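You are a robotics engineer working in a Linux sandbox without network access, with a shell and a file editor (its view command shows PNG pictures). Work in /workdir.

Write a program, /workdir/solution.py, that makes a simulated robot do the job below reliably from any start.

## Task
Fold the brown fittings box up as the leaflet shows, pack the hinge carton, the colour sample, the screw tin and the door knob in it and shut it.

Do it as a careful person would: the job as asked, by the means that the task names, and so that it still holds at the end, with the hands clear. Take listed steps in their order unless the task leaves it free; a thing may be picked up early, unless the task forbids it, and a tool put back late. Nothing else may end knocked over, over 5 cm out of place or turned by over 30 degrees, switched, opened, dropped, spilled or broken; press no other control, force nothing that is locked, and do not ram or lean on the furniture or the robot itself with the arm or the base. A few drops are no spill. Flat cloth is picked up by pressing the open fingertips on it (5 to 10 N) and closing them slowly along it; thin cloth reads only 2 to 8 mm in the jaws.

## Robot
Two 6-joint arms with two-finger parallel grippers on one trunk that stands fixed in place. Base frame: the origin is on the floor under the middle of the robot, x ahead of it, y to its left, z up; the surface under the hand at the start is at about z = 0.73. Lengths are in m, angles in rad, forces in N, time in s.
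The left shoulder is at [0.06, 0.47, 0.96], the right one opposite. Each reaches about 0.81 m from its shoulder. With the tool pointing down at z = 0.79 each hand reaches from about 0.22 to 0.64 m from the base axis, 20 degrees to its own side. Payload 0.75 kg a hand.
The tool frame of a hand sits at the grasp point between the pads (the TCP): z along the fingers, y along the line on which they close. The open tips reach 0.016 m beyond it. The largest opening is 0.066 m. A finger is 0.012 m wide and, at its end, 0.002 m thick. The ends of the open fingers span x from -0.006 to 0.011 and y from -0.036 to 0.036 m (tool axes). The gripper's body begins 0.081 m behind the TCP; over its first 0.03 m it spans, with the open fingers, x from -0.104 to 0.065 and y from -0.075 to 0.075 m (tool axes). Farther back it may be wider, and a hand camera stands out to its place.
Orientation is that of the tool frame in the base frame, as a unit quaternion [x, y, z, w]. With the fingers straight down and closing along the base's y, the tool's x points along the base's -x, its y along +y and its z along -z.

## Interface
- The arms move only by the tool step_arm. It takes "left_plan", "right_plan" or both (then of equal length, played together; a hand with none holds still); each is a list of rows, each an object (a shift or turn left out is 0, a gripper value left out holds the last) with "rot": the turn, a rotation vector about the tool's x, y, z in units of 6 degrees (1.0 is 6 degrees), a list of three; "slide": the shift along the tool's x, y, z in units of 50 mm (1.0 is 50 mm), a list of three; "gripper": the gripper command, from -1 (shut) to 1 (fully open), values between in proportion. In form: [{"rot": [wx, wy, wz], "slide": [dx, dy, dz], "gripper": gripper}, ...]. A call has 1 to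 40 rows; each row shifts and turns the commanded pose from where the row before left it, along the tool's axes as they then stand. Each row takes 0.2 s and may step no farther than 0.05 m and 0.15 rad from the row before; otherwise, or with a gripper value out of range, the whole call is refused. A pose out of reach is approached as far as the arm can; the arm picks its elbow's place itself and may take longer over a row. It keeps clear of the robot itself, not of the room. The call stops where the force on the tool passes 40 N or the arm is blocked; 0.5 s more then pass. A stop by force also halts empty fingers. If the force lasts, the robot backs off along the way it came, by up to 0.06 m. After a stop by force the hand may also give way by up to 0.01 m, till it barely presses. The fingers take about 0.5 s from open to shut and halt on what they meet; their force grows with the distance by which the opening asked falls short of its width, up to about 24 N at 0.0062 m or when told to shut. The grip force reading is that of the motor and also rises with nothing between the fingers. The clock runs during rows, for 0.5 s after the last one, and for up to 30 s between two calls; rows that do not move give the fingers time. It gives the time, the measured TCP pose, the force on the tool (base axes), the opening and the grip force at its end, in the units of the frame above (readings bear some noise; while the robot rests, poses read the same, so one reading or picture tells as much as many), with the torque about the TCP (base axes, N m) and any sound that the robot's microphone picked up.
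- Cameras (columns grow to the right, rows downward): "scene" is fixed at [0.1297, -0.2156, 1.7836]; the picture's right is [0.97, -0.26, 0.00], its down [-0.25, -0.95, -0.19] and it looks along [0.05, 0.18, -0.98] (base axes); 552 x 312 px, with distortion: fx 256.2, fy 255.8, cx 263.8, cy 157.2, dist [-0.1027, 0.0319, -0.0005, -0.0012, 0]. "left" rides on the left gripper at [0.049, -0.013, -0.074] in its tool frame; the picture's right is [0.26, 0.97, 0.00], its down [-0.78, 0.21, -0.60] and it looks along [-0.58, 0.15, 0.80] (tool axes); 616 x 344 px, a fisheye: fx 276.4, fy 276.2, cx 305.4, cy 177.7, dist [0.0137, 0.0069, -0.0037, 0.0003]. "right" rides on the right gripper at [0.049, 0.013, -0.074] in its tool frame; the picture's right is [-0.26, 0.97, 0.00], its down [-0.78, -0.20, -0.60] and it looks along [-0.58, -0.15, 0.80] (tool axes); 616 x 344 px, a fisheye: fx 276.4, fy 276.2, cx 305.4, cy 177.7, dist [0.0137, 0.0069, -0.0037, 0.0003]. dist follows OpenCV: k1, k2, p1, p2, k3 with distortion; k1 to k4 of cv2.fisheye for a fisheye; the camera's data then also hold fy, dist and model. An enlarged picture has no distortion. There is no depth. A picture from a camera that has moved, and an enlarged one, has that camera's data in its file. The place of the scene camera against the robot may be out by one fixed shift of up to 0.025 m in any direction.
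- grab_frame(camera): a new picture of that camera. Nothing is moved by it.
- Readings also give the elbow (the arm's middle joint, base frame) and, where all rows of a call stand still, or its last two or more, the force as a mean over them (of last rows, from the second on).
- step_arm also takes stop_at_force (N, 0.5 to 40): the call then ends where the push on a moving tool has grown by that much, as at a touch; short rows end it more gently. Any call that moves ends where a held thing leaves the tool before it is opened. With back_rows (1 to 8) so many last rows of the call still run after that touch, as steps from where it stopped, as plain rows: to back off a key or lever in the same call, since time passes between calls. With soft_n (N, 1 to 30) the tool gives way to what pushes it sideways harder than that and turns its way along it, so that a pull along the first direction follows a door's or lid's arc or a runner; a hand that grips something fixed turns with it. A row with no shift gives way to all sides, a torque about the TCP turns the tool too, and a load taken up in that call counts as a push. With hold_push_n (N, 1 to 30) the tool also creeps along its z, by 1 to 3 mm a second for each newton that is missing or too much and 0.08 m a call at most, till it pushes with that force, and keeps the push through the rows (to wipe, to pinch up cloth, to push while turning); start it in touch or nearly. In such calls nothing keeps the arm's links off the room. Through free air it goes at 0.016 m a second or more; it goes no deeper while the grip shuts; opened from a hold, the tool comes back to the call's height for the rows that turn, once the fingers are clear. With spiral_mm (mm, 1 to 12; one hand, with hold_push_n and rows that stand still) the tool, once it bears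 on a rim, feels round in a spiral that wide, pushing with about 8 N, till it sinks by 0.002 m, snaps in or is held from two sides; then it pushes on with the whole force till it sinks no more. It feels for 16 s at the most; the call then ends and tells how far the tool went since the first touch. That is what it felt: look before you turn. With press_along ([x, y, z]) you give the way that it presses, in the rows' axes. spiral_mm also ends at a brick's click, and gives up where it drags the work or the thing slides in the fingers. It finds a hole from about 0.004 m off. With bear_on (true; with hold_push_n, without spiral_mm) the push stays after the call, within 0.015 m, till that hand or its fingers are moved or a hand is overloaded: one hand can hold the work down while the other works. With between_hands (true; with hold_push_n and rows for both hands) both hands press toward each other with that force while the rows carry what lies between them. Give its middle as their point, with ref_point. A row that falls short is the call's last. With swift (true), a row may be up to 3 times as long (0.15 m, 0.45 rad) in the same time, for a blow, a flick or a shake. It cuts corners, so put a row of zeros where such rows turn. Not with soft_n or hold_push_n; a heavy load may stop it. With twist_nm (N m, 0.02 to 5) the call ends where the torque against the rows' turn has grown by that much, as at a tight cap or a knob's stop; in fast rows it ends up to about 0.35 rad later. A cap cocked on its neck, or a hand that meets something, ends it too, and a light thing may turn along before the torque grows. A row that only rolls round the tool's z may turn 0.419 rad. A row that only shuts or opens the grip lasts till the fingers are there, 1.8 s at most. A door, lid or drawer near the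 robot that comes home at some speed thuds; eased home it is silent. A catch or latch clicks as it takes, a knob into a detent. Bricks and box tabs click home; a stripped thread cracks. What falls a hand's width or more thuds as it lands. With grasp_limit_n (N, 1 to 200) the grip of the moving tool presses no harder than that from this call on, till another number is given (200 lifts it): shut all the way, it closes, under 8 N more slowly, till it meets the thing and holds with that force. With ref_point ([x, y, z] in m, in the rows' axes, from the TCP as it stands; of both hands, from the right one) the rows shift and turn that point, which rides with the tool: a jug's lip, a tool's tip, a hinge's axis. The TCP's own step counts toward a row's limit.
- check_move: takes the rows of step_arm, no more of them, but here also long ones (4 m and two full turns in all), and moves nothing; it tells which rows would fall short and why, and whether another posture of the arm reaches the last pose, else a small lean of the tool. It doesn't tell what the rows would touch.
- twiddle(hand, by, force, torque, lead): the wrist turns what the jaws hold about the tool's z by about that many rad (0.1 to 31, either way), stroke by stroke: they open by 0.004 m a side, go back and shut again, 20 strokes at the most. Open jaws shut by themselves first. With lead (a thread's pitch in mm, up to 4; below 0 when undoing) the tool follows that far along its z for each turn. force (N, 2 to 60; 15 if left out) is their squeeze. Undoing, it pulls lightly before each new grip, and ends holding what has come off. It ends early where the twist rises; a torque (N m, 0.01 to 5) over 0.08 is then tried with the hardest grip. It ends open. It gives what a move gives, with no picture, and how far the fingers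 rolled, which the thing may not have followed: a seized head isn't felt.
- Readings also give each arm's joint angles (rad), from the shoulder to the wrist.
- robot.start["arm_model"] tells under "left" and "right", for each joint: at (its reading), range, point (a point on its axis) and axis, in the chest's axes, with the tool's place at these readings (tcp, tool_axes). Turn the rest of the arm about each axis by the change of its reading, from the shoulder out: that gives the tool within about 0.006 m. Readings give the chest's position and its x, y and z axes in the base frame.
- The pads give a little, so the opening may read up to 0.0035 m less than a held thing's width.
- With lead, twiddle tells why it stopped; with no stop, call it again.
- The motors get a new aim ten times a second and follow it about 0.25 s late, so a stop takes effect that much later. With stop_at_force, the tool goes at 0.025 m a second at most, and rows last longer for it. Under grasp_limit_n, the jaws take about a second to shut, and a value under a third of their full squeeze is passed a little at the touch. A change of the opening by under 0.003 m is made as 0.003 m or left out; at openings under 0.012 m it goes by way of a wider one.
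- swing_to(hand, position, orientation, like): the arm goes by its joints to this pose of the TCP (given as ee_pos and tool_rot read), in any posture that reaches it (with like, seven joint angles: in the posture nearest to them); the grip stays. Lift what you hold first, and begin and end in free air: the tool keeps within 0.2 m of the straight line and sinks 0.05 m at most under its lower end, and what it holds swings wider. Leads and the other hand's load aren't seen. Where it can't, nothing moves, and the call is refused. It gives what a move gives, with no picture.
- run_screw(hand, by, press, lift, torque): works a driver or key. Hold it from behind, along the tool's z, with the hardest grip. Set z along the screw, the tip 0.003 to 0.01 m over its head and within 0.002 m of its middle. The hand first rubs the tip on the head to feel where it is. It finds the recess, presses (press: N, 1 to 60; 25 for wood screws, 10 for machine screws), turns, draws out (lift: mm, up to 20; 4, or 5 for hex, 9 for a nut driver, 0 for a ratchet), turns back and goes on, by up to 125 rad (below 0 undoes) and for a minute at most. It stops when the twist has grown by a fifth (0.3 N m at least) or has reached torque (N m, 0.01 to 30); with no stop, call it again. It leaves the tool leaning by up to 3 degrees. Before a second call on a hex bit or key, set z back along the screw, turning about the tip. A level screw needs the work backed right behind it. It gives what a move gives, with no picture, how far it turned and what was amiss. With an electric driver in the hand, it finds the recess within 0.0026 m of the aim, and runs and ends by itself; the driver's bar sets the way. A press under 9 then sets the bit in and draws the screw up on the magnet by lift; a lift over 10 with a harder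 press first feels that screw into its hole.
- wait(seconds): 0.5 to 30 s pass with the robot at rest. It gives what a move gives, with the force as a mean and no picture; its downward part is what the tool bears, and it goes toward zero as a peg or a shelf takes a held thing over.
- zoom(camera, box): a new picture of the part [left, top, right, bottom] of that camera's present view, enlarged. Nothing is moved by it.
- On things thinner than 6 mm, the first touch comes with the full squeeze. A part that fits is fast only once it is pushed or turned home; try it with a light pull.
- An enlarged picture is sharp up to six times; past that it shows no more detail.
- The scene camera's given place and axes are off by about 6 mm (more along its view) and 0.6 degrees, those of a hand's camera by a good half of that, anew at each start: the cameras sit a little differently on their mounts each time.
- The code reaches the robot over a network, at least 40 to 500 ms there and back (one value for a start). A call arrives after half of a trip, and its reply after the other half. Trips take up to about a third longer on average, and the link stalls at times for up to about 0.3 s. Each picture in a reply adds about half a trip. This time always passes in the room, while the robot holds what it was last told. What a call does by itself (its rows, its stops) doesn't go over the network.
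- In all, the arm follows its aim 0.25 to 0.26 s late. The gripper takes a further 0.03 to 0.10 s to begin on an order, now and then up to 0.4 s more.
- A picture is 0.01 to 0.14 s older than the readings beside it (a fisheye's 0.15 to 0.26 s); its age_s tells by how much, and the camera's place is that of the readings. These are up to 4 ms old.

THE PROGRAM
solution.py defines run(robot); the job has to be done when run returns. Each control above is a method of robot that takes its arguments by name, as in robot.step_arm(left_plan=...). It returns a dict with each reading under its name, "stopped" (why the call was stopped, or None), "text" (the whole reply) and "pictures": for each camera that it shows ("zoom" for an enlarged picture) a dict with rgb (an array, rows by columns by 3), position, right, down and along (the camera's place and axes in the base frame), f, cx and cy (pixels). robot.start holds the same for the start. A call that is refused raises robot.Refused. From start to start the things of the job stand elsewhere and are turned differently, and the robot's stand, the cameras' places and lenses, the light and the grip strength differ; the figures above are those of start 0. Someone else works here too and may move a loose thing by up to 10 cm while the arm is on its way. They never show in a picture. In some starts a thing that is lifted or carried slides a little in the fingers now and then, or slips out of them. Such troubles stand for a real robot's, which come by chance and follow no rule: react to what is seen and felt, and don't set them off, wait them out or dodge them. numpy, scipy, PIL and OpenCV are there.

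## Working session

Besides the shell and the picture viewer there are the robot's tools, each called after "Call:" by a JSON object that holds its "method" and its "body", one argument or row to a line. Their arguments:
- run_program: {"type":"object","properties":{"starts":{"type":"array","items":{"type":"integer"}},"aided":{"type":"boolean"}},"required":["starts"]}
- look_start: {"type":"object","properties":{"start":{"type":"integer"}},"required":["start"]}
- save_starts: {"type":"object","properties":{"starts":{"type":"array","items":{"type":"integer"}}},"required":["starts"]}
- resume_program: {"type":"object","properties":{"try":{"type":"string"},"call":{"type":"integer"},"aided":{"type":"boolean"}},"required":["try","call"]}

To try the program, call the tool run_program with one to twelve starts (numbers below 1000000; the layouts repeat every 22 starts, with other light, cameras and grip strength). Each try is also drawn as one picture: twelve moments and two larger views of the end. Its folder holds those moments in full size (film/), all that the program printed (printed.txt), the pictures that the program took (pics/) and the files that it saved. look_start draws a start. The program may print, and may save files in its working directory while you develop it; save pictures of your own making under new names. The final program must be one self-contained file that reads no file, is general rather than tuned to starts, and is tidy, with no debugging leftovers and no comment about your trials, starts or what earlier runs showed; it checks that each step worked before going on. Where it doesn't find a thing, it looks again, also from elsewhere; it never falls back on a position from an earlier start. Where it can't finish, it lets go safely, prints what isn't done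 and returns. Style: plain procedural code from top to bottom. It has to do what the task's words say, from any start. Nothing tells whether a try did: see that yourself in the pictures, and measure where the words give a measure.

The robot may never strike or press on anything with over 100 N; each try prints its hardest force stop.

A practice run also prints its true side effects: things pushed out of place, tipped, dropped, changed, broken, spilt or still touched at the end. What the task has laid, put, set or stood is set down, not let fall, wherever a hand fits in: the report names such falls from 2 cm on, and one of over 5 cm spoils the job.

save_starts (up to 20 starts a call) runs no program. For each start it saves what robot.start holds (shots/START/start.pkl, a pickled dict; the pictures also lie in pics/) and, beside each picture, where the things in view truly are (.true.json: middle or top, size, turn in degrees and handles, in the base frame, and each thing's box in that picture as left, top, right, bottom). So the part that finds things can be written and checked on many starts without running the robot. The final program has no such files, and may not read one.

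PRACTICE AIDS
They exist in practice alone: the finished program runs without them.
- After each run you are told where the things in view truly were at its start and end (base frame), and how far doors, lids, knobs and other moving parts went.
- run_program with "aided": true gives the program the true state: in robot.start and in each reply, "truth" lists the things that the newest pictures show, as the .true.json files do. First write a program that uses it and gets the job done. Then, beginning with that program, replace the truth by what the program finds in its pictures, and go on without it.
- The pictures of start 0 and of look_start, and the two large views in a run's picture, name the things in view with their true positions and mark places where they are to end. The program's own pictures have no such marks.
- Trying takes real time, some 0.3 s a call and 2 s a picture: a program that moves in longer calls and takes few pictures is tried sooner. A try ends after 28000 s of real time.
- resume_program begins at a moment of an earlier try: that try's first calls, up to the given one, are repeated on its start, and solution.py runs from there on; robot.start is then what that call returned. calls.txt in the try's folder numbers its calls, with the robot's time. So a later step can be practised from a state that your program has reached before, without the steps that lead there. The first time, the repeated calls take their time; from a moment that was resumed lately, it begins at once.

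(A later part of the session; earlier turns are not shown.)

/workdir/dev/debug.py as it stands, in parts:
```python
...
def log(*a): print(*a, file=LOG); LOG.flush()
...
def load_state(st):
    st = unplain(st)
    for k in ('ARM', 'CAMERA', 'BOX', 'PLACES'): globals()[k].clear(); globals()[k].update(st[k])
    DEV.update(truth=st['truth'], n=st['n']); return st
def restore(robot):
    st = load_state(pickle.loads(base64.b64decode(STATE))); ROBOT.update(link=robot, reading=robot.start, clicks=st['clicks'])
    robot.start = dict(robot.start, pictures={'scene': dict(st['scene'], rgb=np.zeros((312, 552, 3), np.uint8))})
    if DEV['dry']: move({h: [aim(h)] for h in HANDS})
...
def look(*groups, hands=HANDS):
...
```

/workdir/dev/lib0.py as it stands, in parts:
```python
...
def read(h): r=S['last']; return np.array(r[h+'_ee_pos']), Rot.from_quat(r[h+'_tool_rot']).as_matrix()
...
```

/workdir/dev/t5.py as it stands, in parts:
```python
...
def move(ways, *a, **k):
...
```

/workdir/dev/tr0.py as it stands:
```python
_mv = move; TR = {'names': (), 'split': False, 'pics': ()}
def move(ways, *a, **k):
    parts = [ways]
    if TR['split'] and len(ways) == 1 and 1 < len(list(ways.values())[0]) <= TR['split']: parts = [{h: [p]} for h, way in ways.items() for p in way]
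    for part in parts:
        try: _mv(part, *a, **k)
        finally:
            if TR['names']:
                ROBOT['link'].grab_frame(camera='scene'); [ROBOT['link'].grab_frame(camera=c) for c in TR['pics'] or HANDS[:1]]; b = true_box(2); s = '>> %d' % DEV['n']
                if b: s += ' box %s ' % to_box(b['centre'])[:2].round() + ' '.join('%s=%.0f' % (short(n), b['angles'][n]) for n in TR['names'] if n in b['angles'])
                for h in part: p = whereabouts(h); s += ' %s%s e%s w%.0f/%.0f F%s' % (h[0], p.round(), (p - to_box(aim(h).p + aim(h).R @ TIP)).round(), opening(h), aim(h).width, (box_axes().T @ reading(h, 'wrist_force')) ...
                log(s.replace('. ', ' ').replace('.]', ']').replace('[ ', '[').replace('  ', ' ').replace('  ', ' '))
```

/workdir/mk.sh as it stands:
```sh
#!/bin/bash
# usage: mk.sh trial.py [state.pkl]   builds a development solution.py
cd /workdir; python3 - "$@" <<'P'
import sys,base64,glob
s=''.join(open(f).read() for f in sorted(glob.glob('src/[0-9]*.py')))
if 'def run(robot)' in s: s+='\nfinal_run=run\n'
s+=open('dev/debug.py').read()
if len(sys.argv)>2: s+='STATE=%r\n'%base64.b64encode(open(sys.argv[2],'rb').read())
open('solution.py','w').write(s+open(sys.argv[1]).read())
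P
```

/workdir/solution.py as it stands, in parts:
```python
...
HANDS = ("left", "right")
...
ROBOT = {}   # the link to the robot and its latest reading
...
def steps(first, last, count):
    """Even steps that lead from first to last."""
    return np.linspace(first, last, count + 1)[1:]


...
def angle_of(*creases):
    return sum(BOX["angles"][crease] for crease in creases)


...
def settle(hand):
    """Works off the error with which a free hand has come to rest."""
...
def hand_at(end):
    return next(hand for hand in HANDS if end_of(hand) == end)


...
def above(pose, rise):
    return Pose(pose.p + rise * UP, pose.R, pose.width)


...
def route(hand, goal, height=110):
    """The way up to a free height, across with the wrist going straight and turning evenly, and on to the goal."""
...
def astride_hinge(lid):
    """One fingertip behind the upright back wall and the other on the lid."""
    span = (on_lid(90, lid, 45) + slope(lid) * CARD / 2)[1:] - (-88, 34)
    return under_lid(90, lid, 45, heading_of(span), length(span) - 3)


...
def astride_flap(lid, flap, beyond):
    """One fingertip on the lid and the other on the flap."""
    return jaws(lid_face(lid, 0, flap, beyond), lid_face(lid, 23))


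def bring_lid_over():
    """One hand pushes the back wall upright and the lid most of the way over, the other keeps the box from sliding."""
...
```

Call:
{"method": "run_program", "body": {
  "starts": [113,114,107,61,110,28],
  "aided": true
}}

```text
start 113: the program ran to its end; ended at 1103 s after 529 calls; force stops 0; side effects: none; picture: runs/078_start113/film.png
truly, at the start (base frame, m): brown fittings box middle [0.47, 0.04, 0.731], turned 168.0 degrees; hinge carton middle [0.51, -0.357, 0.741], turned 154.0 degrees; brown fittings box inside top [0.469, 0.038, 0.733], turned 168.0 degrees; colour sample middle [0.391, -0.453, 0.739], turned -120.0 degrees; screw tin middle [0.437, 0.325, 0.74], turned -175.0 degrees; door knob middle [0.539, 0.379, 0.741], turned -131.0 degrees; brown fittings box lid middle [0.423, -0.175, 0.731], turned to 0.0 degrees (shut 90.0, open 0.0); brown fittings box lid flap middle [0.401, -0.275, 0.731], turned to 0.0 degrees (shut 90.0, open 0.0); brown fittings box right lid wing middle [0.318, -0.155, 0.731], turned to 0.0 degrees (shut 90.0, open 0.0); brown fittings box left lid wing middle [0.526, -0.201, 0.731], turned to 0.0 degrees (shut 90.0, open 0.0); brown fittings box back wall middle [0.446, -0.07, 0.731], turned to -0.0 degrees (shut 90.0, open 0.0); brown fittings box right back ear middle [0.331, -0.045, 0.731], turned to 0.0 degrees (shut 90.0, open 0.0); brown fittings box right front ear middle [0.38, 0.175, 0.731], turned to -0.0 degrees (shut 90.0, open 0.0); brown fittings box left back ear middle [0.56, -0.095, 0.731], turned to 0.0 degrees (shut 90.0, open 0.0); brown fittings box wall top middle [0.5, 0.177, 0.731], turned to -0.0 degrees (shut 90.0, open 0.0); brown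 fittings box front wall middle [0.494, 0.149, 0.731], turned to -0.0 degrees (shut 90.0, open 0.0)
truly, at the end (base frame, m): brown fittings box middle [0.402, 0.056, 0.731], turned -177.0 degrees; brown fittings box inside top [0.402, 0.054, 0.733], turned -177.0 degrees; brown fittings box wall top middle [0.398, 0.139, 0.783], turned to 86.6 degrees (shut 90.0, open 0.0); brown fittings box back wall middle [0.407, -0.032, 0.757], turned to 87.7 degrees (shut 90.0, open 0.0); brown fittings box front wall middle [0.398, 0.142, 0.757], turned to 89.4 degrees (shut 90.0, open 0.0); brown fittings box right front ear middle [0.336, 0.136, 0.757], turned to 89.6 degrees (shut 90.0, open 0.0); brown fittings box inner wall middle [0.398, 0.135, 0.758], turned to 92.6 degrees (shut 90.0, open 0.0); brown fittings box lid flap middle [0.398, 0.131, 0.755], turned to 85.1 degrees (shut 90.0, open 0.0); brown fittings box lid middle [0.403, 0.049, 0.779], turned to 94.6 degrees (shut 90.0, open 0.0); brown fittings box right lid wing middle [0.317, 0.047, 0.759], turned to 93.3 degrees (shut 90.0, open 0.0); brown fittings box right side middle [0.311, 0.051, 0.757], turned to 89.9 degrees (shut 90.0, open 0.0); brown fittings box left lid wing middle [0.488, 0.055, 0.759], turned to 93.9 degrees (shut 90.0, open 0.0); brown fittings box left side middle [0.494, 0.06, 0.757], turned to 89.8 degrees (shut 90.0, open 0.0); leaflet middle [0.822, -0.137, 0.863], turned -104.0 degrees
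truly, parts that move: brown fittings box lid turns from 90 (shut) to 0 (open) degrees: 0 at the start, -11.3 to 94.6 on the way, 94.6 at the end; brown fittings box lid flap turns from 90 (shut) to 0 (open) degrees: 0 at the start, -26.5 to 105.1 on the way, 85.1 at the end; brown fittings box right lid wing turns from 90 (shut) to 0 (open) degrees: 0 at the start, -0.6 to 157.2 on the way, 93.3 at the end; brown fittings box left lid wing turns from 90 (shut) to 0 (open) degrees: 0 at the start, 0 to 157.9 on the way, 93.9 at the end; brown fittings box back wall turns from 90 (shut) to 0 (open) degrees: -0 at the start, -0.7 to 90.5 on the way, 87.7 at the end; brown fittings box right back ear turns from 90 (shut) to 0 (open) degrees: 0 at the start, -45.6 to 150.6 on the way, 89.5 at the end; brown fittings box right front ear turns from 90 (shut) to 0 (open) degrees: -0 at the start, -45.7 to 149.3 on the way, 89.6 at the end; brown fittings box left back ear turns from 90 (shut) to 0 (open) degrees: 0 at the start, -37.7 to 149.8 on the way, 89.5 at the end

start 114: the program ran to its end; ended at 1274 s after 606 calls; force stops 0; side effects: none; picture: runs/078_start114/film.png
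truly, at the start (base frame, m): brown fittings box middle [0.417, 0.049, 0.731], turned -176.0 degrees; hinge carton middle [0.487, -0.324, 0.741], turned 168.0 degrees; brown fittings box inside top [0.417, 0.047, 0.733], turned -176.0 degrees; colour sample middle [0.584, -0.453, 0.739], turned 93.0 degrees; screw tin middle [0.569, 0.416, 0.74], turned -51.0 degrees; door knob middle [0.439, 0.391, 0.741], turned 81.0 degrees; brown fittings box right back ear middle [0.308, -0.071, 0.731], turned to 0.0 degrees (shut 90.0, open 0.0); brown fittings box right lid wing middle [0.326, -0.181, 0.731], turned to 0.0 degrees (shut 90.0, open 0.0); brown fittings box back wall middle [0.425, -0.063, 0.731], turned to -0.0 degrees (shut 90.0, open 0.0); brown fittings box lid middle [0.433, -0.17, 0.731], turned to 0.0 degrees (shut 90.0, open 0.0); brown fittings box right side middle [0.3, 0.041, 0.731], turned to -0.0 degrees (shut 90.0, open 0.0); brown fittings box right front ear middle [0.292, 0.153, 0.732], turned to 0.0 degrees (shut 90.0, open 0.0); brown fittings box front wall middle [0.409, 0.161, 0.731], turned to 0.0 degrees (shut 90.0, open 0.0); brown fittings box lid flap middle [0.44, -0.272, 0.731], turned to -0.0 degrees (shut 90.0, open 0.0); brown fittings box wall top middle [0.407, 0.19, 0.731], turned to -0.0 degrees (shut 90.0, open 0.0); brown fittings box inner wall middle [0.405, 0.218, 0.732], turned to -0.0 degrees (shut 90.0, open 0.0)
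truly, at the end (base frame, m): brown fittings box middle [0.391, 0.048, 0.731], turned -179.0 degrees; brown fittings box inside top [0.391, 0.046, 0.733], turned -179.0 degrees; brown fittings box wall top middle [0.39, 0.131, 0.783], turned to 83.8 degrees (shut 90.0, open 0.0); brown fittings box front wall middle [0.39, 0.134, 0.757], turned to 89.5 degrees (shut 90.0, open 0.0); brown fittings box back wall middle [0.392, -0.04, 0.757], turned to 87.7 degrees (shut 90.0, open 0.0); brown fittings box inner wall middle [0.39, 0.127, 0.758], turned to 95.4 degrees (shut 90.0, open 0.0); brown fittings box lid flap middle [0.39, 0.123, 0.756], turned to 85.7 degrees (shut 90.0, open 0.0); brown fittings box lid middle [0.391, 0.041, 0.78], turned to 94.1 degrees (shut 90.0, open 0.0); brown fittings box right lid wing middle [0.304, 0.042, 0.76], turned to 91.0 degrees (shut 90.0, open 0.0); brown fittings box right side middle [0.3, 0.047, 0.757], turned to 90.5 degrees (shut 90.0, open 0.0); brown fittings box left lid wing middle [0.476, 0.044, 0.76], turned to 94.7 degrees (shut 90.0, open 0.0); brown fittings box left side middle [0.483, 0.049, 0.757], turned to 89.6 degrees (shut 90.0, open 0.0); concealed hinge middle [0.425, -0.565, 0.752], turned -90.0 degrees; hinge holder middle [0.483, -0.565, 0.742], turned -90.0 degrees; concealed hinge middle [0.545, -0.565, 0.752], turned -90.0 degrees
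truly, parts that move: brown fittings box right back ear turns from 90 (shut) to 0 (open) degrees: 0 at the start, -47.9 to 150.5 on the way, 89.5 at the end; brown fittings box right lid wing turns from 90 (shut) to 0 (open) degrees: 0 at the start, 0 to 152.7 on the way, 91 at the end; brown fittings box back wall turns from 90 (shut) to 0 (open) degrees: -0 at the start, -0.4 to 90.5 on the way, 87.7 at the end; brown fittings box lid turns from 90 (shut) to 0 (open) degrees: 0 at the start, -7.3 to 94.1 on the way, 94.1 at the end; brown fittings box right side turns from 90 (shut) to 0 (open) degrees: -0 at the start, -0.1 to 151.6 on the way, 90.5 at the end; brown fittings box right front ear turns from 90 (shut) to 0 (open) degrees: 0 at the start, -48 to 150 on the way, 89.6 at the end; brown fittings box front wall turns from 90 (shut) to 0 (open) degrees: 0 at the start, 0 to 90.7 on the way, 89.5 at the end; brown fittings box lid flap turns from 90 (shut) to 0 (open) degrees: -0 at the start, -18.9 to 104.1 on the way, 85.7 at the end

start 107: the program ran to its end; ended at 1242 s after 567 calls; force stops 2, the hardest at 47 N; side effects: none; picture: runs/078_start107/film.png
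truly, at the start (base frame, m): brown fittings box middle [0.435, 0.098, 0.731], turned -175.0 degrees; hinge carton middle [0.612, -0.325, 0.741], turned 136.0 degrees; brown fittings box inside top [0.436, 0.097, 0.733], turned -175.0 degrees; colour sample middle [0.377, -0.427, 0.739], turned -26.0 degrees; screw tin middle [0.292, 0.348, 0.74], turned -79.0 degrees; door knob middle [0.602, 0.325, 0.741], turned 171.0 degrees; brown fittings box right lid wing middle [0.35, -0.133, 0.731], turned to 0.0 degrees (shut 90.0, open 0.0); brown fittings box front wall middle [0.425, 0.21, 0.731], turned to -0.0 degrees (shut 90.0, open 0.0); brown fittings box right front ear middle [0.308, 0.199, 0.731], turned to -0.0 degrees (shut 90.0, open 0.0); brown fittings box wall top middle [0.422, 0.239, 0.731], turned to -0.0 degrees (shut 90.0, open 0.0); brown fittings box right back ear middle [0.329, -0.024, 0.731], turned to 0.0 degrees (shut 90.0, open 0.0); brown fittings box inner wall middle [0.419, 0.267, 0.731], turned to -0.0 degrees (shut 90.0, open 0.0); brown fittings box right side middle [0.319, 0.087, 0.731], turned to 0.0 degrees (shut 90.0, open 0.0); brown fittings box lid middle [0.456, -0.12, 0.731], turned to 0.0 degrees (shut 90.0, open 0.0); brown fittings box back wall middle [0.446, -0.014, 0.731], turned to -0.0 degrees (shut 90.0, open 0.0); brown fittings box lid flap middle [0.466, -0.222, 0.731], turned to 0.0 degrees (shut 90.0, open 0.0)
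truly, at the end (base frame, m): brown fittings box middle [0.408, 0.038, 0.731], turned -177.0 degrees; brown fittings box back wall middle [0.413, -0.05, 0.757], turned to 86.2 degrees (shut 90.0, open 0.0); brown fittings box right back ear middle [0.35, -0.048, 0.757], turned to 89.4 degrees (shut 90.0, open 0.0); brown fittings box lid flap middle [0.405, 0.112, 0.803], turned to 89.4 degrees (shut 90.0, open 0.0); brown fittings box wall top middle [0.404, 0.122, 0.782], turned to 94.7 degrees (shut 90.0, open 0.0); brown fittings box front wall middle [0.404, 0.125, 0.757], turned to 89.5 degrees (shut 90.0, open 0.0); brown fittings box inner wall middle [0.404, 0.118, 0.757], turned to 84.5 degrees (shut 90.0, open 0.0); brown fittings box lid middle [0.409, 0.028, 0.803], turned to 79.4 degrees (shut 90.0, open 0.0); brown fittings box right lid wing middle [0.324, 0.031, 0.784], turned to 97.3 degrees (shut 90.0, open 0.0); brown fittings box right side middle [0.317, 0.034, 0.757], turned to 89.7 degrees (shut 90.0, open 0.0); brown fittings box left lid wing middle [0.494, 0.04, 0.784], turned to 95.3 degrees (shut 90.0, open 0.0); brown fittings box left side middle [0.499, 0.043, 0.757], turned to 91.3 degrees (shut 90.0, open 0.0); concealed hinge middle [0.375, -0.565, 0.752], turned -90.0 degrees; hinge holder middle [0.433, -0.565, 0.742], turned -90.0 degrees; concealed hinge middle [0.495, -0.565, 0.752], turned -90.0 degrees; leaflet middle [0.75, 0.038, 0.863], turned -83.0 degrees
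truly, parts that move: brown fittings box right lid wing turns from 90 (shut) to 0 (open) degrees: 0 at the start, 0 to 163.8 on the way, 97.3 at the end; brown fittings box front wall turns from 90 (shut) to 0 (open) degrees: -0 at the start, -0 to 90.5 on the way, 89.5 at the end; brown fittings box right front ear turns from 90 (shut) to 0 (open) degrees: -0 at the start, -57.3 to 149.9 on the way, 89.6 at the end; brown fittings box wall top turns from 90 (shut) to 0 (open) degrees: -0 at the start, -0 to 97.6 on the way, 94.7 at the end; brown fittings box right back ear turns from 90 (shut) to 0 (open) degrees: 0 at the start, -57.2 to 149.9 on the way, 89.4 at the end; brown fittings box inner wall turns from 90 (shut) to 0 (open) degrees: -0 at the start, -0 to 110.2 on the way, 84.5 at the end; brown fittings box right side turns from 90 (shut) to 0 (open) degrees: 0 at the start, 0 to 154.2 on the way, 89.7 at the end; brown fittings box lid turns from 90 (shut) to 0 (open) degrees: 0 at the start, -8.8 to 79.5 on the way, 79.4 at the end
a move was stopped: stopped in row 6 (left hand): the force on the tool passed its limit at 40 N (the readings are from after the stop); the commanded pose is now the measured one; looking again
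a move was stopped: stopped in row 4 (left hand): the force on the tool passed its limit at 47 N (the readings are from after the stop); the commanded pose is now the measured one; looking again

start 61: the program ran to its end; ended at 1248 s after 546 calls; force stops 0; side effects: none; picture: runs/078_start61/film.png
truly, at the start (base frame, m): brown fittings box middle [0.45, 0.001, 0.731], turned 2.0 degrees; hinge carton middle [0.543, -0.343, 0.741], turned -22.0 degrees; brown fittings box inside top [0.45, 0.002, 0.733], turned 2.0 degrees; colour sample middle [0.399, -0.352, 0.739], turned -62.0 degrees; screw tin middle [0.363, 0.417, 0.74], turned 93.0 degrees; door knob middle [0.479, 0.399, 0.741], turned -15.0 degrees; brown fittings box left front ear middle [0.338, -0.116, 0.731], turned to -0.0 degrees (shut 90.0, open 0.0); brown fittings box wall top middle [0.456, -0.14, 0.731], turned to -0.0 degrees (shut 90.0, open 0.0); brown fittings box front wall middle [0.455, -0.111, 0.731], turned to -0.0 degrees (shut 90.0, open 0.0); brown fittings box left back ear middle [0.329, 0.108, 0.731], turned to 0.0 degrees (shut 90.0, open 0.0); brown fittings box left side middle [0.333, -0.004, 0.731], turned to 0.0 degrees (shut 90.0, open 0.0); brown fittings box inner wall middle [0.457, -0.169, 0.731], turned to -0.0 degrees (shut 90.0, open 0.0); brown fittings box left lid wing middle [0.335, 0.219, 0.731], turned to 0.0 degrees (shut 90.0, open 0.0); brown fittings box back wall middle [0.446, 0.113, 0.731], turned to -0.0 degrees (shut 90.0, open 0.0); brown fittings box lid middle [0.442, 0.22, 0.731], turned to 0.0 degrees (shut 90.0, open 0.0); brown fittings box right front ear middle [0.572, -0.107, 0.731], turned to -0.0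 degrees (shut 90.0, open 0.0)
truly, at the end (base frame, m): brown fittings box middle [0.396, -0.043, 0.731], turned -2.0 degrees; brown fittings box wall top middle [0.394, -0.127, 0.783], turned to 88.3 degrees (shut 90.0, open 0.0); brown fittings box front wall middle [0.394, -0.13, 0.757], turned to 89.4 degrees (shut 90.0, open 0.0); brown fittings box back wall middle [0.399, 0.044, 0.757], turned to 87.7 degrees (shut 90.0, open 0.0); brown fittings box inner wall middle [0.394, -0.123, 0.758], turned to 90.9 degrees (shut 90.0, open 0.0); brown fittings box left back ear middle [0.336, 0.042, 0.757], turned to 89.5 degrees (shut 90.0, open 0.0); brown fittings box lid middle [0.397, -0.036, 0.78], turned to 94.4 degrees (shut 90.0, open 0.0); brown fittings box left lid wing middle [0.31, -0.036, 0.76], turned to 91.8 degrees (shut 90.0, open 0.0); brown fittings box left side middle [0.305, -0.04, 0.757], turned to 90.2 degrees (shut 90.0, open 0.0); brown fittings box right lid wing middle [0.482, -0.042, 0.76], turned to 95.3 degrees (shut 90.0, open 0.0); brown fittings box right side middle [0.488, -0.046, 0.757], turned to 90.2 degrees (shut 90.0, open 0.0); concealed hinge middle [0.425, -0.565, 0.752], turned -90.0 degrees; hinge holder middle [0.483, -0.565, 0.742], turned -90.0 degrees; concealed hinge middle [0.545, -0.565, 0.752], turned -90.0 degrees; leaflet middle [0.749, 0.108, 0.863], turned -95.0 degrees
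truly, parts that move: brown fittings box left front ear turns from 90 (shut) to 0 (open) degrees: -0 at the start, -62 to 150.2 on the way, 89.6 at the end; brown fittings box wall top turns from 90 (shut) to 0 (open) degrees: -0 at the start, -0 to 97.5 on the way, 88.3 at the end; brown fittings box front wall turns from 90 (shut) to 0 (open) degrees: -0 at the start, -0 to 90.5 on the way, 89.4 at the end; brown fittings box left back ear turns from 90 (shut) to 0 (open) degrees: 0 at the start, -61.9 to 150.1 on the way, 89.5 at the end; brown fittings box left side turns from 90 (shut) to 0 (open) degrees: 0 at the start, 0 to 155.8 on the way, 90.2 at the end; brown fittings box inner wall turns from 90 (shut) to 0 (open) degrees: -0 at the start, -0 to 107.8 on the way, 90.9 at the end; brown fittings box left lid wing turns from 90 (shut) to 0 (open) degrees: 0 at the start, 0 to 154.4 on the way, 91.8 at the end; brown fittings box back wall turns from 90 (shut) to 0 (open) degrees: -0 at the start, -2 to 90.5 on the way, 87.7 at the end
the hinge carton is not where it was; looking again

start 110: the program ran to its end; ended at 1496 s after 744 calls; force stops 1, the hardest at 40 N; side effects: none; picture: runs/078_start110/film.png
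truly, at the start (base frame, m): brown fittings box middle [0.363, 0.109, 0.731], turned 170.0 degrees; hinge carton middle [0.381, -0.343, 0.741], turned -161.0 degrees; brown fittings box inside top [0.362, 0.107, 0.733], turned 170.0 degrees; colour sample middle [0.259, -0.364, 0.739], turned -144.0 degrees; screw tin middle [0.542, 0.311, 0.74], turned -99.0 degrees; door knob middle [0.316, 0.372, 0.741], turned 147.0 degrees; brown fittings box inner wall middle [0.391, 0.276, 0.731], turned to -0.0 degrees (shut 90.0, open 0.0); brown fittings box wall top middle [0.386, 0.248, 0.731], turned to -0.0 degrees (shut 90.0, open 0.0); brown fittings box front wall middle [0.381, 0.22, 0.731], turned to -0.0 degrees (shut 90.0, open 0.0); brown fittings box left front ear middle [0.497, 0.2, 0.731], turned to -0.0 degrees (shut 90.0, open 0.0); brown fittings box lid middle [0.326, -0.107, 0.731], turned to 0.0 degrees (shut 90.0, open 0.0); brown fittings box left lid wing middle [0.431, -0.128, 0.731], turned to 0.0 degrees (shut 90.0, open 0.0); brown fittings box back wall middle [0.344, -0.002, 0.731], turned to -0.0 degrees (shut 90.0, open 0.0); brown fittings box lid flap middle [0.309, -0.208, 0.731], turned to 0.0 degrees (shut 90.0, open 0.0); brown fittings box right front ear middle [0.266, 0.239, 0.731], turned to -0.0 degrees (shut 90.0, open 0.0); brown fittings box right lid wing middle [0.22, -0.093, 0.731], turned to 0.0 degrees (shut 90.0, open 0.0)
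truly, at the end (base frame, m): brown fittings box middle [0.403, 0.055, 0.731], turned -177.0 degrees; hinge carton middle [0.438, 0.033, 0.744], turned 94.0 degrees; brown fittings box inside top [0.403, 0.053, 0.733], turned -177.0 degrees; colour sample middle [0.368, 0.024, 0.742], turned -87.0 degrees; screw tin middle [0.362, 0.094, 0.743], turned -126.0 degrees; door knob middle [0.441, 0.102, 0.744], turned 50.0 degrees; brown fittings box lid middle [0.407, -0.042, 0.849], turned to 55.8 degrees (shut 90.0, open 0.0); brown fittings box lid flap middle [0.406, -0.016, 0.948], turned to -7.0 degrees (shut 90.0, open 0.0); brown fittings box right lid wing middle [0.318, -0.026, 0.847], turned to 88.1 degrees (shut 90.0, open 0.0); brown fittings box left lid wing middle [0.492, -0.018, 0.847], turned to 92.1 degrees (shut 90.0, open 0.0); brown fittings box wall top middle [0.399, 0.138, 0.783], turned to 84.7 degrees (shut 90.0, open 0.0); brown fittings box back wall middle [0.407, -0.048, 0.751], turned to 50.1 degrees (shut 90.0, open 0.0); brown fittings box front wall middle [0.399, 0.142, 0.757], turned to 89.5 degrees (shut 90.0, open 0.0); brown fittings box inner wall middle [0.399, 0.134, 0.758], turned to 94.5 degrees (shut 90.0, open 0.0); brown fittings box right back ear middle [0.344, -0.032, 0.757], turned to 88.5 degrees (shut 90.0, open 0.0); brown fittings box left back ear middle [0.469, -0.026, 0.756], turned to 89.3 degrees (shut 90.0, open 0.0)
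truly, parts that move: brown fittings box inner wall turns from 90 (shut) to 0 (open) degrees: -0 at the start, -0 to 108.8 on the way, 94.5 at the end; brown fittings box wall top turns from 90 (shut) to 0 (open) degrees: -0 at the start, -0 to 98.1 on the way, 84.7 at the end; brown fittings box front wall turns from 90 (shut) to 0 (open) degrees: -0 at the start, -0 to 90.5 on the way, 89.5 at the end; brown fittings box left front ear turns from 90 (shut) to 0 (open) degrees: -0 at the start, -73.2 to 151.6 on the way, 89.6 at the end; brown fittings box lid turns from 90 (shut) to 0 (open) degrees: 0 at the start, -10.9 to 93 on the way, 55.8 at the end; brown fittings box left lid wing turns from 90 (shut) to 0 (open) degrees: 0 at the start, 0 to 157.4 on the way, 92.1 at the end; brown fittings box back wall turns from 90 (shut) to 0 (open) degrees: -0 at the start, -1.3 to 90.5 on the way, 50.1 at the end; brown fittings box lid flap turns from 90 (shut) to 0 (open) degrees: 0 at the start, -56.9 to 103.8 on the way, -7 at the end
a move was stopped: stopped in row 13 (right hand): the force on the tool passed its limit at 40 N (the readings are from after the stop); the commanded pose is now the measured one; looking again
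the hinge carton slipped out of the fingers; looking again
Not done: the back wall does not stay folded.

start 28: the program ran to its end; ended at 1710 s after 705 calls; force stops 0; side effects: none; picture: runs/078_start28/film.png
truly, at the start (base frame, m): brown fittings box middle [0.47, -0.011, 0.731], turned 13.0 degrees; hinge carton middle [0.512, -0.386, 0.741], turned 114.0 degrees; brown fittings box inside top [0.469, -0.01, 0.733], turned 13.0 degrees; colour sample middle [0.38, -0.342, 0.739], turned -96.0 degrees; screw tin middle [0.292, 0.396, 0.74], turned -64.0 degrees; door knob middle [0.388, 0.434, 0.741], turned 66.0 degrees; brown fittings box left front ear middle [0.381, -0.148, 0.731], turned to -0.0 degrees (shut 90.0, open 0.0); brown fittings box left side middle [0.356, -0.038, 0.731], turned to 0.0 degrees (shut 90.0, open 0.0); brown fittings box front wall middle [0.495, -0.121, 0.731], turned to -0.0 degrees (shut 90.0, open 0.0); brown fittings box wall top middle [0.502, -0.149, 0.731], turned to -0.0 degrees (shut 90.0, open 0.0); brown fittings box left back ear middle [0.33, 0.071, 0.731], turned to 0.0 degrees (shut 90.0, open 0.0); brown fittings box left lid wing middle [0.315, 0.181, 0.731], turned to 0.0 degrees (shut 90.0, open 0.0); brown fittings box inner wall middle [0.508, -0.177, 0.731], turned to -0.0 degrees (shut 90.0, open 0.0); brown fittings box back wall middle [0.444, 0.098, 0.731], turned to -0.0 degrees (shut 90.0, open 0.0); brown fittings box lid middle [0.42, 0.202, 0.731], turned to 0.0 degrees (shut 90.0, open 0.0); brown fittings box lid flap middle [0.397, 0.302, 0.731], turned to 0.0 degrees (shut 90.0, open 0.0)
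truly, at the end (base frame, m): brown fittings box middle [0.398, -0.039, 0.731], turned -2.0 degrees; hinge carton middle [0.434, -0.068, 0.744], turned -91.0 degrees; brown fittings box inside top [0.398, -0.037, 0.733], turned -2.0 degrees; colour sample middle [0.359, -0.068, 0.742], turned -89.0 degrees; screw tin middle [0.361, -0.006, 0.743], turned -135.0 degrees; door knob middle [0.434, 0.003, 0.744], turned -65.0 degrees; brown fittings box lid middle [0.401, 0.058, 0.849], turned to 55.9 degrees (shut 90.0, open 0.0); brown fittings box lid flap middle [0.4, 0.032, 0.948], turned to -7.2 degrees (shut 90.0, open 0.0); brown fittings box left lid wing middle [0.315, 0.04, 0.847], turned to 93.9 degrees (shut 90.0, open 0.0); brown fittings box right lid wing middle [0.486, 0.036, 0.847], turned to 93.5 degrees (shut 90.0, open 0.0); brown fittings box wall top middle [0.396, -0.123, 0.782], turned to 91.4 degrees (shut 90.0, open 0.0); brown fittings box back wall middle [0.401, 0.064, 0.751], turned to 50.1 degrees (shut 90.0, open 0.0); brown fittings box front wall middle [0.396, -0.126, 0.757], turned to 89.5 degrees (shut 90.0, open 0.0); brown fittings box inner wall middle [0.396, -0.119, 0.757], turned to 87.8 degrees (shut 90.0, open 0.0); brown fittings box left back ear middle [0.338, 0.046, 0.756], turned to 89.1 degrees (shut 90.0, open 0.0); brown fittings box right back ear middle [0.463, 0.043, 0.756], turned to 89.0 degrees (shut 90.0, open 0.0)
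truly, parts that move: brown fittings box left front ear turns from 90 (shut) to 0 (open) degrees: -0 at the start, -42.6 to 150.7 on the way, 89.6 at the end; brown fittings box left side turns from 90 (shut) to 0 (open) degrees: 0 at the start, 0 to 150.3 on the way, 91.5 at the end; brown fittings box front wall turns from 90 (shut) to 0 (open) degrees: -0 at the start, -0 to 90.6 on the way, 89.5 at the end; brown fittings box wall top turns from 90 (shut) to 0 (open) degrees: -0 at the start, -0 to 98 on the way, 91.4 at the end; brown fittings box left back ear turns from 90 (shut) to 0 (open) degrees: 0 at the start, -42.5 to 150.3 on the way, 89.1 at the end; brown fittings box left lid wing turns from 90 (shut) to 0 (open) degrees: 0 at the start, 0 to 157.5 on the way, 93.9 at the end; brown fittings box inner wall turns from 90 (shut) to 0 (open) degrees: -0 at the start, -0 to 109.3 on the way, 87.8 at the end; brown fittings box back wall turns from 90 (shut) to 0 (open) degrees: -0 at the start, -0.8 to 90.5 on the way, 50.1 at the end
Not done: the back wall does not stay folded.
```

```bash
cd /workdir; ls -d runs/078*; for s in 107 110 28; do echo "## $s"; grep -v "spot " runs/078_start$s/log.txt | awk '/pack_doorknob/{f=1} f' | cut -c1-200 | head -40; done
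```

```text
runs/078_start107
runs/078_start110
runs/078_start113
runs/078_start114
runs/078_start28
runs/078_start61
## 107
>> pack_doorknob call 509 t1129
#531 t1166 look box 398 46 94.9 err 1.7 -1.7 -0.1 
>> shut_lid call 531 t1166
#535 t1173 look box 397 44 94.8 err 1.4 -3.6 -0.2 
#543 t1191 look box 394 54 93.4 err 2.2 -2.6 -0.6 lid=52(52.5) bw=91(90.5)
   !! 548 ['stopped in row 6 (left hand):  at 40 N  ['fold:1812', 'shut_lid:1779'] [ 2. -3.  1.] [3. 2. 3.]
PRINT a move was stopped: stopped in row 6 (left hand): the force 
#555 t1218 look box 398 51 93.6 err 1.6 -1.8 -0.4 wt=88(94.5) iw=91(84.7) lid=85(79.3) bw=80(86.2) flap=62(89.4)
>> carry_box call 555 t1218
#559 t1229 look box 399 51 93.6 err 1.9 0.3 0.6 wt=88(94.6) iw=91(84.6) lid=85(79.5) bw=80(86.2) flap=62(89.3)
   !! 560 ['stopped in row 4 (left hand):  at 47 N  ['carry_box:1601', 'grip_front_wall:1589'] [0. 0. 2.] [-2. -0. -1.]
PRINT a move was stopped: stopped in row 4 (left hand): the force 
#567 t1241 look box 409 37 92.9 err 1.4 -1.4 -0.1 wt=88(94.7) iw=91(84.5) lid=84(79.4) bw=81(86.2) flap=62(89.4)
END t1241 calls 567 cpu 46
## 110
>> pack_doorknob call 531 t1030
#555 t1063 look box 395 42 92.7 err 2.1 -4.3 -0.3 
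>> shut_lid call 555 t1063
#559 t1070 look box 395 43 92.6 err 2.4 -2.8 -0.4 
#567 t1086 look box 392 52 91.3 err 3.2 -2.8 -0.7 lid=55(53.5) bw=90(90.5)
#581 t1122 look box 394 48 91.0 err 2.4 -4.5 -0.0 lid=54(53.6) bw=49(49.6) flap=61(21.8)
>> shut_lid call 581 t1122
#585 t1134 look box 395 49 90.9 err 2.7 -2.9 -0.1 flap=61(21.8)
#593 t1150 look box 401 53 90.5 err 2.8 -2.9 -0.5 lid=72(72.6) bw=85(85.2) flap=61(21.8)
#607 t1188 look box 401 52 90.9 err 2.2 -4.5 -0.1 lid=54(54.1) bw=49(49.8) flap=61(20.4)
>> carry_box call 607 t1188
#611 t1198 look box 402 53 90.8 err 3.5 -3.9 -0.2 flap=61(20.4)
#623 t1215 look box 391 34 92.8 err 2.4 -4.2 -0.2 flap=60(20.4)
>> shut_lid call 623 t1215
#627 t1222 look box 391 35 92.8 err 2.1 -3.3 -0.2 flap=60(20.4)
#635 t1238 look box 397 38 93.3 err 2.2 -3.2 -0.7 lid=70(71.7) bw=85(85.3) flap=60(20.4)
#649 t1275 look box 398 36 93.6 err 1.7 -4.4 -0.4 lid=54(54.3) bw=50(49.9) flap=60(21.0)
>> shut_lid call 649 t1275
#653 t1286 look box 398 37 93.6 err 2.4 -3.2 -0.4 flap=60(21.0)
#661 t1302 look box 404 42 94.2 err 2.7 -3.2 0.2 lid=72(71.1) bw=85(84.9) flap=60(21.0)
#676 t1340 look box 409 41 94.6 err 2.5 -4.7 -0.4 lid=51(54.9) bw=49(49.9) flap=59(-2.0)
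>> carry_box call 676 t1340
#680 t1350 look box 411 42 94.5 err 3.5 -3.6 -0.5 lid=51(54.9) flap=59(-2.0)
#691 t1366 look box 391 34 92.1 err 1.2 -3.7 0.1 flap=58(-2.0)
>> shut_lid call 691 t1366
#695 t1372 look box 392 35 92.0 err 2.2 -2.5 0.0 flap=58(-2.0)
#703 t1388 look box 397 40 92.8 err 2.5 -2.9 -0.2 lid=73(70.5) bw=84(85.1) flap=58(-2.0)
#716 t1425 look box 398 41 92.9 err 2.9 -5.1 -0.1 lid=55(55.8) bw=50(50.1) flap=58(-6.8)
>> shut_lid call 716 t1425
#720 t1436 look box 399 43 92.8 err 3.5 -3.4 -0.2 flap=59(-6.8)
#728 t1452 look box 405 48 92.1 err 2.7 -2.9 0.1 lid=72(70.1) bw=84(84.7) flap=59(-6.8)
#741 t1488 look box 405 51 92.4 err 2.1 -4.4 -0.6 lid=55(55.8) bw=50(50.1) flap=59(-7.0)
PRINT Not done: the back wall does not stay folded.
END t1496 calls 744 cpu 71
## 28
>> pack_doorknob call 489 t1149
#513 t1198 look box 392 -34 -92.8 err -0.6 -0.2 -0.8 
>> shut_lid call 513 t1198
#517 t1206 look box 393 -37 -92.7 err 0.4 -2.7 -0.7 
#525 t1225 look box 389 -46 -92.1 err -2.1 -1.8 -0.1 bw=91(90.5) lid=53(53.7)
#538 t1266 look box 391 -46 -93.1 err 0.1 -0.7 -0.1 wt=88(94.8) iw=91(84.3) bw=86(86.2) lid=79(79.0) flap=61(89.5)
>> shut_lid call 538 t1266
#542 t1279 look box 391 -48 -93.1 err 0.3 -3.0 -0.1 wt=88(94.8) nw=98(93.5) iw=91(84.3) flap=61(89.5)
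#550 t1298 look box 393 -52 -93.2 err -1.2 -1.5 -0.2 wt=88(94.8) nw=98(93.5) iw=91(84.4) bw=89(89.2) lid=67(66.9)
#563 t1339 look box 397 -51 -92.5 err -0.3 -0.6 -0.5 wt=88(94.0) nw=98(93.2) iw=91(85.2) bw=49(49.6) lid=54(53.5) flap=61(21.0)
>> carry_box call 563 t1339
#567 t1350 look box 396 -52 -92.5 err -0.9 -1.7 -0.5 wt=88(94.0) nw=97(93.2) iw=91(85.2) flap=60(21.0)
#578 t1374 look box 396 -34 -92.5 err 0.1 -1.4 -0.5 wt=88(92.8) iw=91(86.4) flap=61(21.0)
>> shut_lid call 578 t1374
#582 t1382 look box 395 -35 -92.4 err -1.1 -2.2 -0.4 wt=88(92.8) iw=91(86.4) flap=61(21.0)
#590 t1401 look box 394 -36 -92.6 err -1.7 -1.8 -0.6 wt=88(92.8) nw=97(92.4) iw=91(86.4) bw=86(85.8) lid=75(75.6) flap=61(21.0)
#606 t1445 look box 396 -35 -92.7 err -0.1 -0.4 -0.7 wt=88(92.8) iw=91(86.4) bw=49(49.8) lid=54(53.9) flap=61(20.9)
>> shut_lid call 606 t1445
#610 t1457 look box 396 -38 -92.7 err 0.2 -2.5 -0.7 wt=88(92.8) iw=91(86.4) flap=60(20.9)
#618 t1476 look box 396 -39 -92.7 err -1.4 -1.5 -0.7 wt=88(92.8) iw=91(86.4) bw=86(85.4) lid=72(72.7) flap=60(20.9)
#634 t1522 look box 401 -39 -91.6 err 0.0 -0.2 -0.6 wt=88(92.8) iw=91(86.4) bw=49(49.8) lid=54(54.6) flap=58(-1.3)
>> shut_lid call 634 t1522
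#638 t1534 look box 400 -42 -91.5 err -0.9 -2.7 -0.5 wt=88(92.8) iw=91(86.4) flap=57(-1.3)
#646 t1553 look box 407 -46 -91.3 err -0.6 -1.5 -0.3 wt=88(92.7) iw=91(86.5) bw=85(84.7) lid=70(69.7) flap=56(-1.3)
#660 t1595 look box 409 -48 -91.7 err -0.2 -1.2 -0.7 wt=88(92.7) iw=91(86.5) bw=63(49.8) lid=36(54.8) flap=56(-6.7)
>> carry_box call 660 t1595
#664 t1606 look box 407 -49 -91.5 err -1.7 -1.8 -0.5 wt=88(92.7) iw=91(86.5) bw=63(49.8) lid=37(54.8) flap=56(-6.7)
#676 t1631 look box 392 -32 -92.1 err 0.4 -0.3 -0.1 lid=36(54.5) flap=54(-6.7)
>> shut_lid call 676 t1631
#680 t1639 look box 393 -34 -92.1 err 0.8 -2.2 -0.1 lid=37(54.5) flap=54(-6.7)
#688 t1658 look box 396 -39 -92.1 err -1.8 -1.8 -0.1 bw=85(84.5) lid=68(69.1) flap=54(-6.7)
#702 t1700 look box 399 -39 -91.9 err 0.8 -0.5 0.1 bw=52(50.1) lid=52(55.9) flap=53(-7.2)
PRINT Not done: the back wall does not stay folded.
END t1710 calls 705 cpu 69
```

```bash
cd /workdir && python3 - <<'E'
s=open('mk.sh').read()
s=s.replace("if len(sys.argv)>2: s+='STATE=%r\\n'%base64.b64encode(open(sys.argv[2],'rb').read())","s+='STATES=%r\\n'%[base64.b64encode(open(f,'rb').read()) for f in sys.argv[2:]]")
open('mk.sh','w').write(s)
s=open('dev/debug.py').read()
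s=s.replace("""    st = load_state(pickle.loads(base64.b64decode(STATE))); ROBOT""","""    def off(st): return sum(np.abs(st['ARM'][h]['q'] - st['ARM'][h]['offsets'] - np.array(robot.start[h + '_joint angles'])[[0, 1, 3, 4, 5, 6]]).sum() for h in HANDS)
    st = load_state(min((pickle.loads(base64.b64decode(s)) for s in STATES), key=off)); log('state', st['n']); ROBOT""")
open('dev/debug.py','w').write(s)
E
cat dev/tr0.py > dev/t5.py; cat >> dev/t5.py <<'E'
def trial(robot):
    restore(robot)
    front, back = hand_at(1), hand_at(-1)
    bring_lid_over()
    move({front: route(front, above(astride_flap(56, 45, 39), 70), 190)}, still=2)
    look({"back wall": (78, 94), "lid": (30, 80)})
    lid = angle_of("back wall", "lid") - 88
    TR.update(names=('back wall', 'lid', 'flap'), split=0, pics=HANDS)
    move({front: [above(astride_flap(lid, 45, 39), 35)]}, pace=15)
    settle(front)
    for grasps in (((45, 39),), ((60, 35), (70, 31), (80, 28)), ((90, 25), (100, 23)), ((108, 22), (116, 22))):
        move({front: [astride_flap(lid, *grasp) for grasp in grasps]}, pace=8, closing=4)
    for angles in np.array_split(steps(lid, 81, 12), 6):
        move({front: [astride_flap(angle, 114, 22) for angle in angles],
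          back: [astride_hinge(max(66, angle - 6)) for angle in angles]})
E
./mk.sh dev/t5.py runs/078_start107/state_531.pkl runs/078_start110/state_555.pkl runs/078_start28/state_513.pkl; python3 -c "import ast;ast.parse(open('solution.py').read())"; grep -n "STATES" solution.py | cut -c1-80; for s in 113 114 61; do grep -v "spot " runs/078_start$s/log.txt | tail -5 | cut -c1-160; done
```

```text
1926:    st = load_state(min((pickle.loads(base64.b64decode(s)) for s in STATES)
2025:STATES=[b'gASVfSEAAAAAAAB9lCiMA0FSTZR9lCiMBGxlZnSUfZQojAdvZmZzZXRzlIwWbnVtc
>> shut_lid call 500 t1037
#504 t1044 look box 396 41 94.0 err -8.3 -2.9 -0.0 
#513 t1061 look box 394 54 93.1 err -7.3 -2.6 0.1 lid=51(51.3) bw=91(90.5)
#529 t1103 look box 395 54 93.0 err -7.1 -1.8 -0.0 lid=96(94.6) flap=59(85.1) bw=87(87.7)
END t1103 calls 529 cpu 43
>> shut_lid call 581 t1214
#585 t1220 look box 393 40 91.7 err 0.6 -0.3 -0.3 wt=88(83.5) iw=91(95.6)
#593 t1237 look box 388 48 90.7 err -3.5 1.6 -0.3 bw=90(90.5) lid=51(51.5) wt=88(83.5)
#606 t1273 look box 390 49 90.7 err -0.9 1.2 -0.3 bw=87(87.7) lid=95(94.1) flap=62(85.7) wt=88(83.8) iw=91(95.4)
END t1273 calls 606 cpu 45
#520 t1170 look box 396 -42 -92.4 err -0.4 -0.5 0.6 
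#528 t1188 look box 393 -43 -92.0 err -3.2 2.6 0.0 bw=94(90.5) lid=51(54.3)
   look failed the box is not to be seen
#545 t1242 look box 394 -43 -91.8 err -2.0 -0.2 0.2 bw=86(87.7) lid=90(94.4) flap=61(85.3)
END t1248 calls 546 cpu 52
```

Call:
{"method": "resume_program", "body": {
  "try": "078_start107",
  "call": 531,
  "aided": true
}}

```text
start 107: the program ran to its end; ended at 1222 s after 64 calls; force stops 0; side effects: kit box back is still touched; kit box lid is still touched; picture: runs/079_start107/film.png
truly, at the start (base frame, m): brown fittings box middle [0.435, 0.098, 0.731], turned -175.0 degrees; hinge carton middle [0.612, -0.325, 0.741], turned 136.0 degrees; brown fittings box inside top [0.436, 0.097, 0.733], turned -175.0 degrees; colour sample middle [0.377, -0.427, 0.739], turned -26.0 degrees; screw tin middle [0.292, 0.348, 0.74], turned -79.0 degrees; door knob middle [0.602, 0.325, 0.741], turned 171.0 degrees; brown fittings box right lid wing middle [0.35, -0.133, 0.731], turned to 0.0 degrees (shut 90.0, open 0.0); brown fittings box front wall middle [0.425, 0.21, 0.731], turned to -0.0 degrees (shut 90.0, open 0.0); brown fittings box right front ear middle [0.308, 0.199, 0.731], turned to -0.0 degrees (shut 90.0, open 0.0); brown fittings box wall top middle [0.422, 0.239, 0.731], turned to -0.0 degrees (shut 90.0, open 0.0); brown fittings box right back ear middle [0.329, -0.024, 0.731], turned to 0.0 degrees (shut 90.0, open 0.0); brown fittings box inner wall middle [0.419, 0.267, 0.731], turned to -0.0 degrees (shut 90.0, open 0.0); brown fittings box right side middle [0.319, 0.087, 0.731], turned to 0.0 degrees (shut 90.0, open 0.0); brown fittings box lid middle [0.456, -0.12, 0.731], turned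 to 0.0 degrees (shut 90.0, open 0.0); brown fittings box back wall middle [0.446, -0.014, 0.731], turned to -0.0 degrees (shut 90.0, open 0.0); brown fittings box lid flap middle [0.466, -0.222, 0.731], turned to 0.0 degrees (shut 90.0, open 0.0)
truly, at the end (base frame, m): brown fittings box middle [0.394, 0.052, 0.731], turned -177.0 degrees; brown fittings box lid flap middle [0.39, 0.126, 0.786], turned to 91.7 degrees (shut 90.0, open 0.0); brown fittings box wall top middle [0.389, 0.135, 0.782], turned to 91.7 degrees (shut 90.0, open 0.0); brown fittings box back wall middle [0.399, -0.036, 0.757], turned to 86.8 degrees (shut 90.0, open 0.0); brown fittings box inner wall middle [0.389, 0.131, 0.757], turned to 87.5 degrees (shut 90.0, open 0.0); brown fittings box front wall middle [0.389, 0.139, 0.757], turned to 89.4 degrees (shut 90.0, open 0.0); brown fittings box lid middle [0.395, 0.043, 0.795], turned to 84.4 degrees (shut 90.0, open 0.0); brown fittings box right back ear middle [0.336, -0.035, 0.757], turned to 89.4 degrees (shut 90.0, open 0.0); brown fittings box right front ear middle [0.327, 0.131, 0.757], turned to 89.6 degrees (shut 90.0, open 0.0); brown fittings box right lid wing middle [0.31, 0.044, 0.776], turned to 97.4 degrees (shut 90.0, open 0.0); brown fittings box left lid wing middle [0.479, 0.055, 0.776], turned to 95.5 degrees (shut 90.0, open 0.0); brown fittings box right side middle [0.302, 0.046, 0.757], turned to 89.5 degrees (shut 90.0, open 0.0); brown fittings box left side middle [0.485, 0.057, 0.757], turned to 91.3 degrees (shut 90.0, open 0.0); leaflet middle [0.75, 0.038, 0.863], turned -83.0 degrees
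truly, parts that move: brown fittings box right lid wing turns from 90 (shut) to 0 (open) degrees: 0 at the start, 0 to 163.8 on the way, 97.4 at the end; brown fittings box front wall turns from 90 (shut) to 0 (open) degrees: -0 at the start, -0 to 90.5 on the way, 89.4 at the end; brown fittings box right front ear turns from 90 (shut) to 0 (open) degrees: -0 at the start, -57.3 to 149.9 on the way, 89.6 at the end; brown fittings box wall top turns from 90 (shut) to 0 (open) degrees: -0 at the start, -0 to 97.6 on the way, 91.7 at the end; brown fittings box right back ear turns from 90 (shut) to 0 (open) degrees: 0 at the start, -57.2 to 149.9 on the way, 89.4 at the end; brown fittings box inner wall turns from 90 (shut) to 0 (open) degrees: -0 at the start, -0 to 110.2 on the way, 87.5 at the end; brown fittings box right side turns from 90 (shut) to 0 (open) degrees: 0 at the start, 0 to 154.2 on the way, 89.5 at the end; brown fittings box lid turns from 90 (shut) to 0 (open) degrees: 0 at the start, -8.8 to 84.4 on the way, 84.4 at the end
```

Call:
{"method": "resume_program", "body": {
  "try": "078_start110",
  "call": 555,
  "aided": true
}}

```text
start 110: the program ran to its end; ended at 1107 s after 68 calls; force stops 1, the hardest at 40 N; side effects: kit box back is still touched; kit box lid is still touched; kit box flap is still touched; picture: runs/080_start110/film.png
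truly, at the start (base frame, m): brown fittings box middle [0.363, 0.109, 0.731], turned 170.0 degrees; hinge carton middle [0.381, -0.343, 0.741], turned -161.0 degrees; brown fittings box inside top [0.362, 0.107, 0.733], turned 170.0 degrees; colour sample middle [0.259, -0.364, 0.739], turned -144.0 degrees; screw tin middle [0.542, 0.311, 0.74], turned -99.0 degrees; door knob middle [0.316, 0.372, 0.741], turned 147.0 degrees; brown fittings box inner wall middle [0.391, 0.276, 0.731], turned to -0.0 degrees (shut 90.0, open 0.0); brown fittings box wall top middle [0.386, 0.248, 0.731], turned to -0.0 degrees (shut 90.0, open 0.0); brown fittings box front wall middle [0.381, 0.22, 0.731], turned to -0.0 degrees (shut 90.0, open 0.0); brown fittings box left front ear middle [0.497, 0.2, 0.731], turned to -0.0 degrees (shut 90.0, open 0.0); brown fittings box lid middle [0.326, -0.107, 0.731], turned to 0.0 degrees (shut 90.0, open 0.0); brown fittings box left lid wing middle [0.431, -0.128, 0.731], turned to 0.0 degrees (shut 90.0, open 0.0); brown fittings box back wall middle [0.344, -0.002, 0.731], turned to -0.0 degrees (shut 90.0, open 0.0); brown fittings box lid flap middle [0.309, -0.208, 0.731], turned to 0.0 degrees (shut 90.0, open 0.0); brown fittings box right front ear middle [0.266, 0.239, 0.731], turned to -0.0 degrees (shut 90.0, open 0.0); brown fittings box right lid wing middle [0.22, -0.093, 0.731], turned to 0.0 degrees (shut 90.0, open 0.0)
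truly, at the end (base frame, m): brown fittings box middle [0.392, 0.051, 0.731], turned -178.0 degrees; brown fittings box lid flap middle [0.389, 0.124, 0.804], turned to 90.6 degrees (shut 90.0, open 0.0); brown fittings box back wall middle [0.394, -0.037, 0.757], turned to 86.6 degrees (shut 90.0, open 0.0); brown fittings box wall top middle [0.389, 0.134, 0.782], turned to 94.0 degrees (shut 90.0, open 0.0); brown fittings box inner wall middle [0.389, 0.131, 0.757], turned to 85.3 degrees (shut 90.0, open 0.0); brown fittings box front wall middle [0.389, 0.138, 0.757], turned to 90.5 degrees (shut 90.0, open 0.0); brown fittings box lid middle [0.392, 0.041, 0.804], turned to 78.4 degrees (shut 90.0, open 0.0); brown fittings box right back ear middle [0.331, -0.034, 0.757], turned to 89.4 degrees (shut 90.0, open 0.0); brown fittings box right front ear middle [0.327, 0.133, 0.757], turned to 90.1 degrees (shut 90.0, open 0.0); brown fittings box right lid wing middle [0.305, 0.046, 0.785], turned to 91.3 degrees (shut 90.0, open 0.0); brown fittings box left side middle [0.482, 0.054, 0.757], turned to 91.4 degrees (shut 90.0, open 0.0); brown fittings box right side middle [0.3, 0.049, 0.757], turned to 89.9 degrees (shut 90.0, open 0.0); leaflet middle [0.676, -0.017, 0.863], turned -85.0 degrees
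truly, parts that move: brown fittings box inner wall turns from 90 (shut) to 0 (open) degrees: -0 at the start, -0 to 108.8 on the way, 85.3 at the end; brown fittings box wall top turns from 90 (shut) to 0 (open) degrees: -0 at the start, -0 to 98.1 on the way, 94 at the end; brown fittings box front wall turns from 90 (shut) to 0 (open) degrees: -0 at the start, -0 to 90.5 on the way, 90.5 at the end; brown fittings box left front ear turns from 90 (shut) to 0 (open) degrees: -0 at the start, -73.2 to 151.6 on the way, 89.6 at the end; brown fittings box lid turns from 90 (shut) to 0 (open) degrees: 0 at the start, -10.9 to 78.7 on the way, 78.4 at the end; brown fittings box left lid wing turns from 90 (shut) to 0 (open) degrees: 0 at the start, 0 to 157.4 on the way, 93.8 at the end; brown fittings box back wall turns from 90 (shut) to 0 (open) degrees: -0 at the start, -1.3 to 90.5 on the way, 86.6 at the end; brown fittings box lid flap turns from 90 (shut) to 0 (open) degrees: 0 at the start, -18.8 to 103.8 on the way, 90.6 at the end
```

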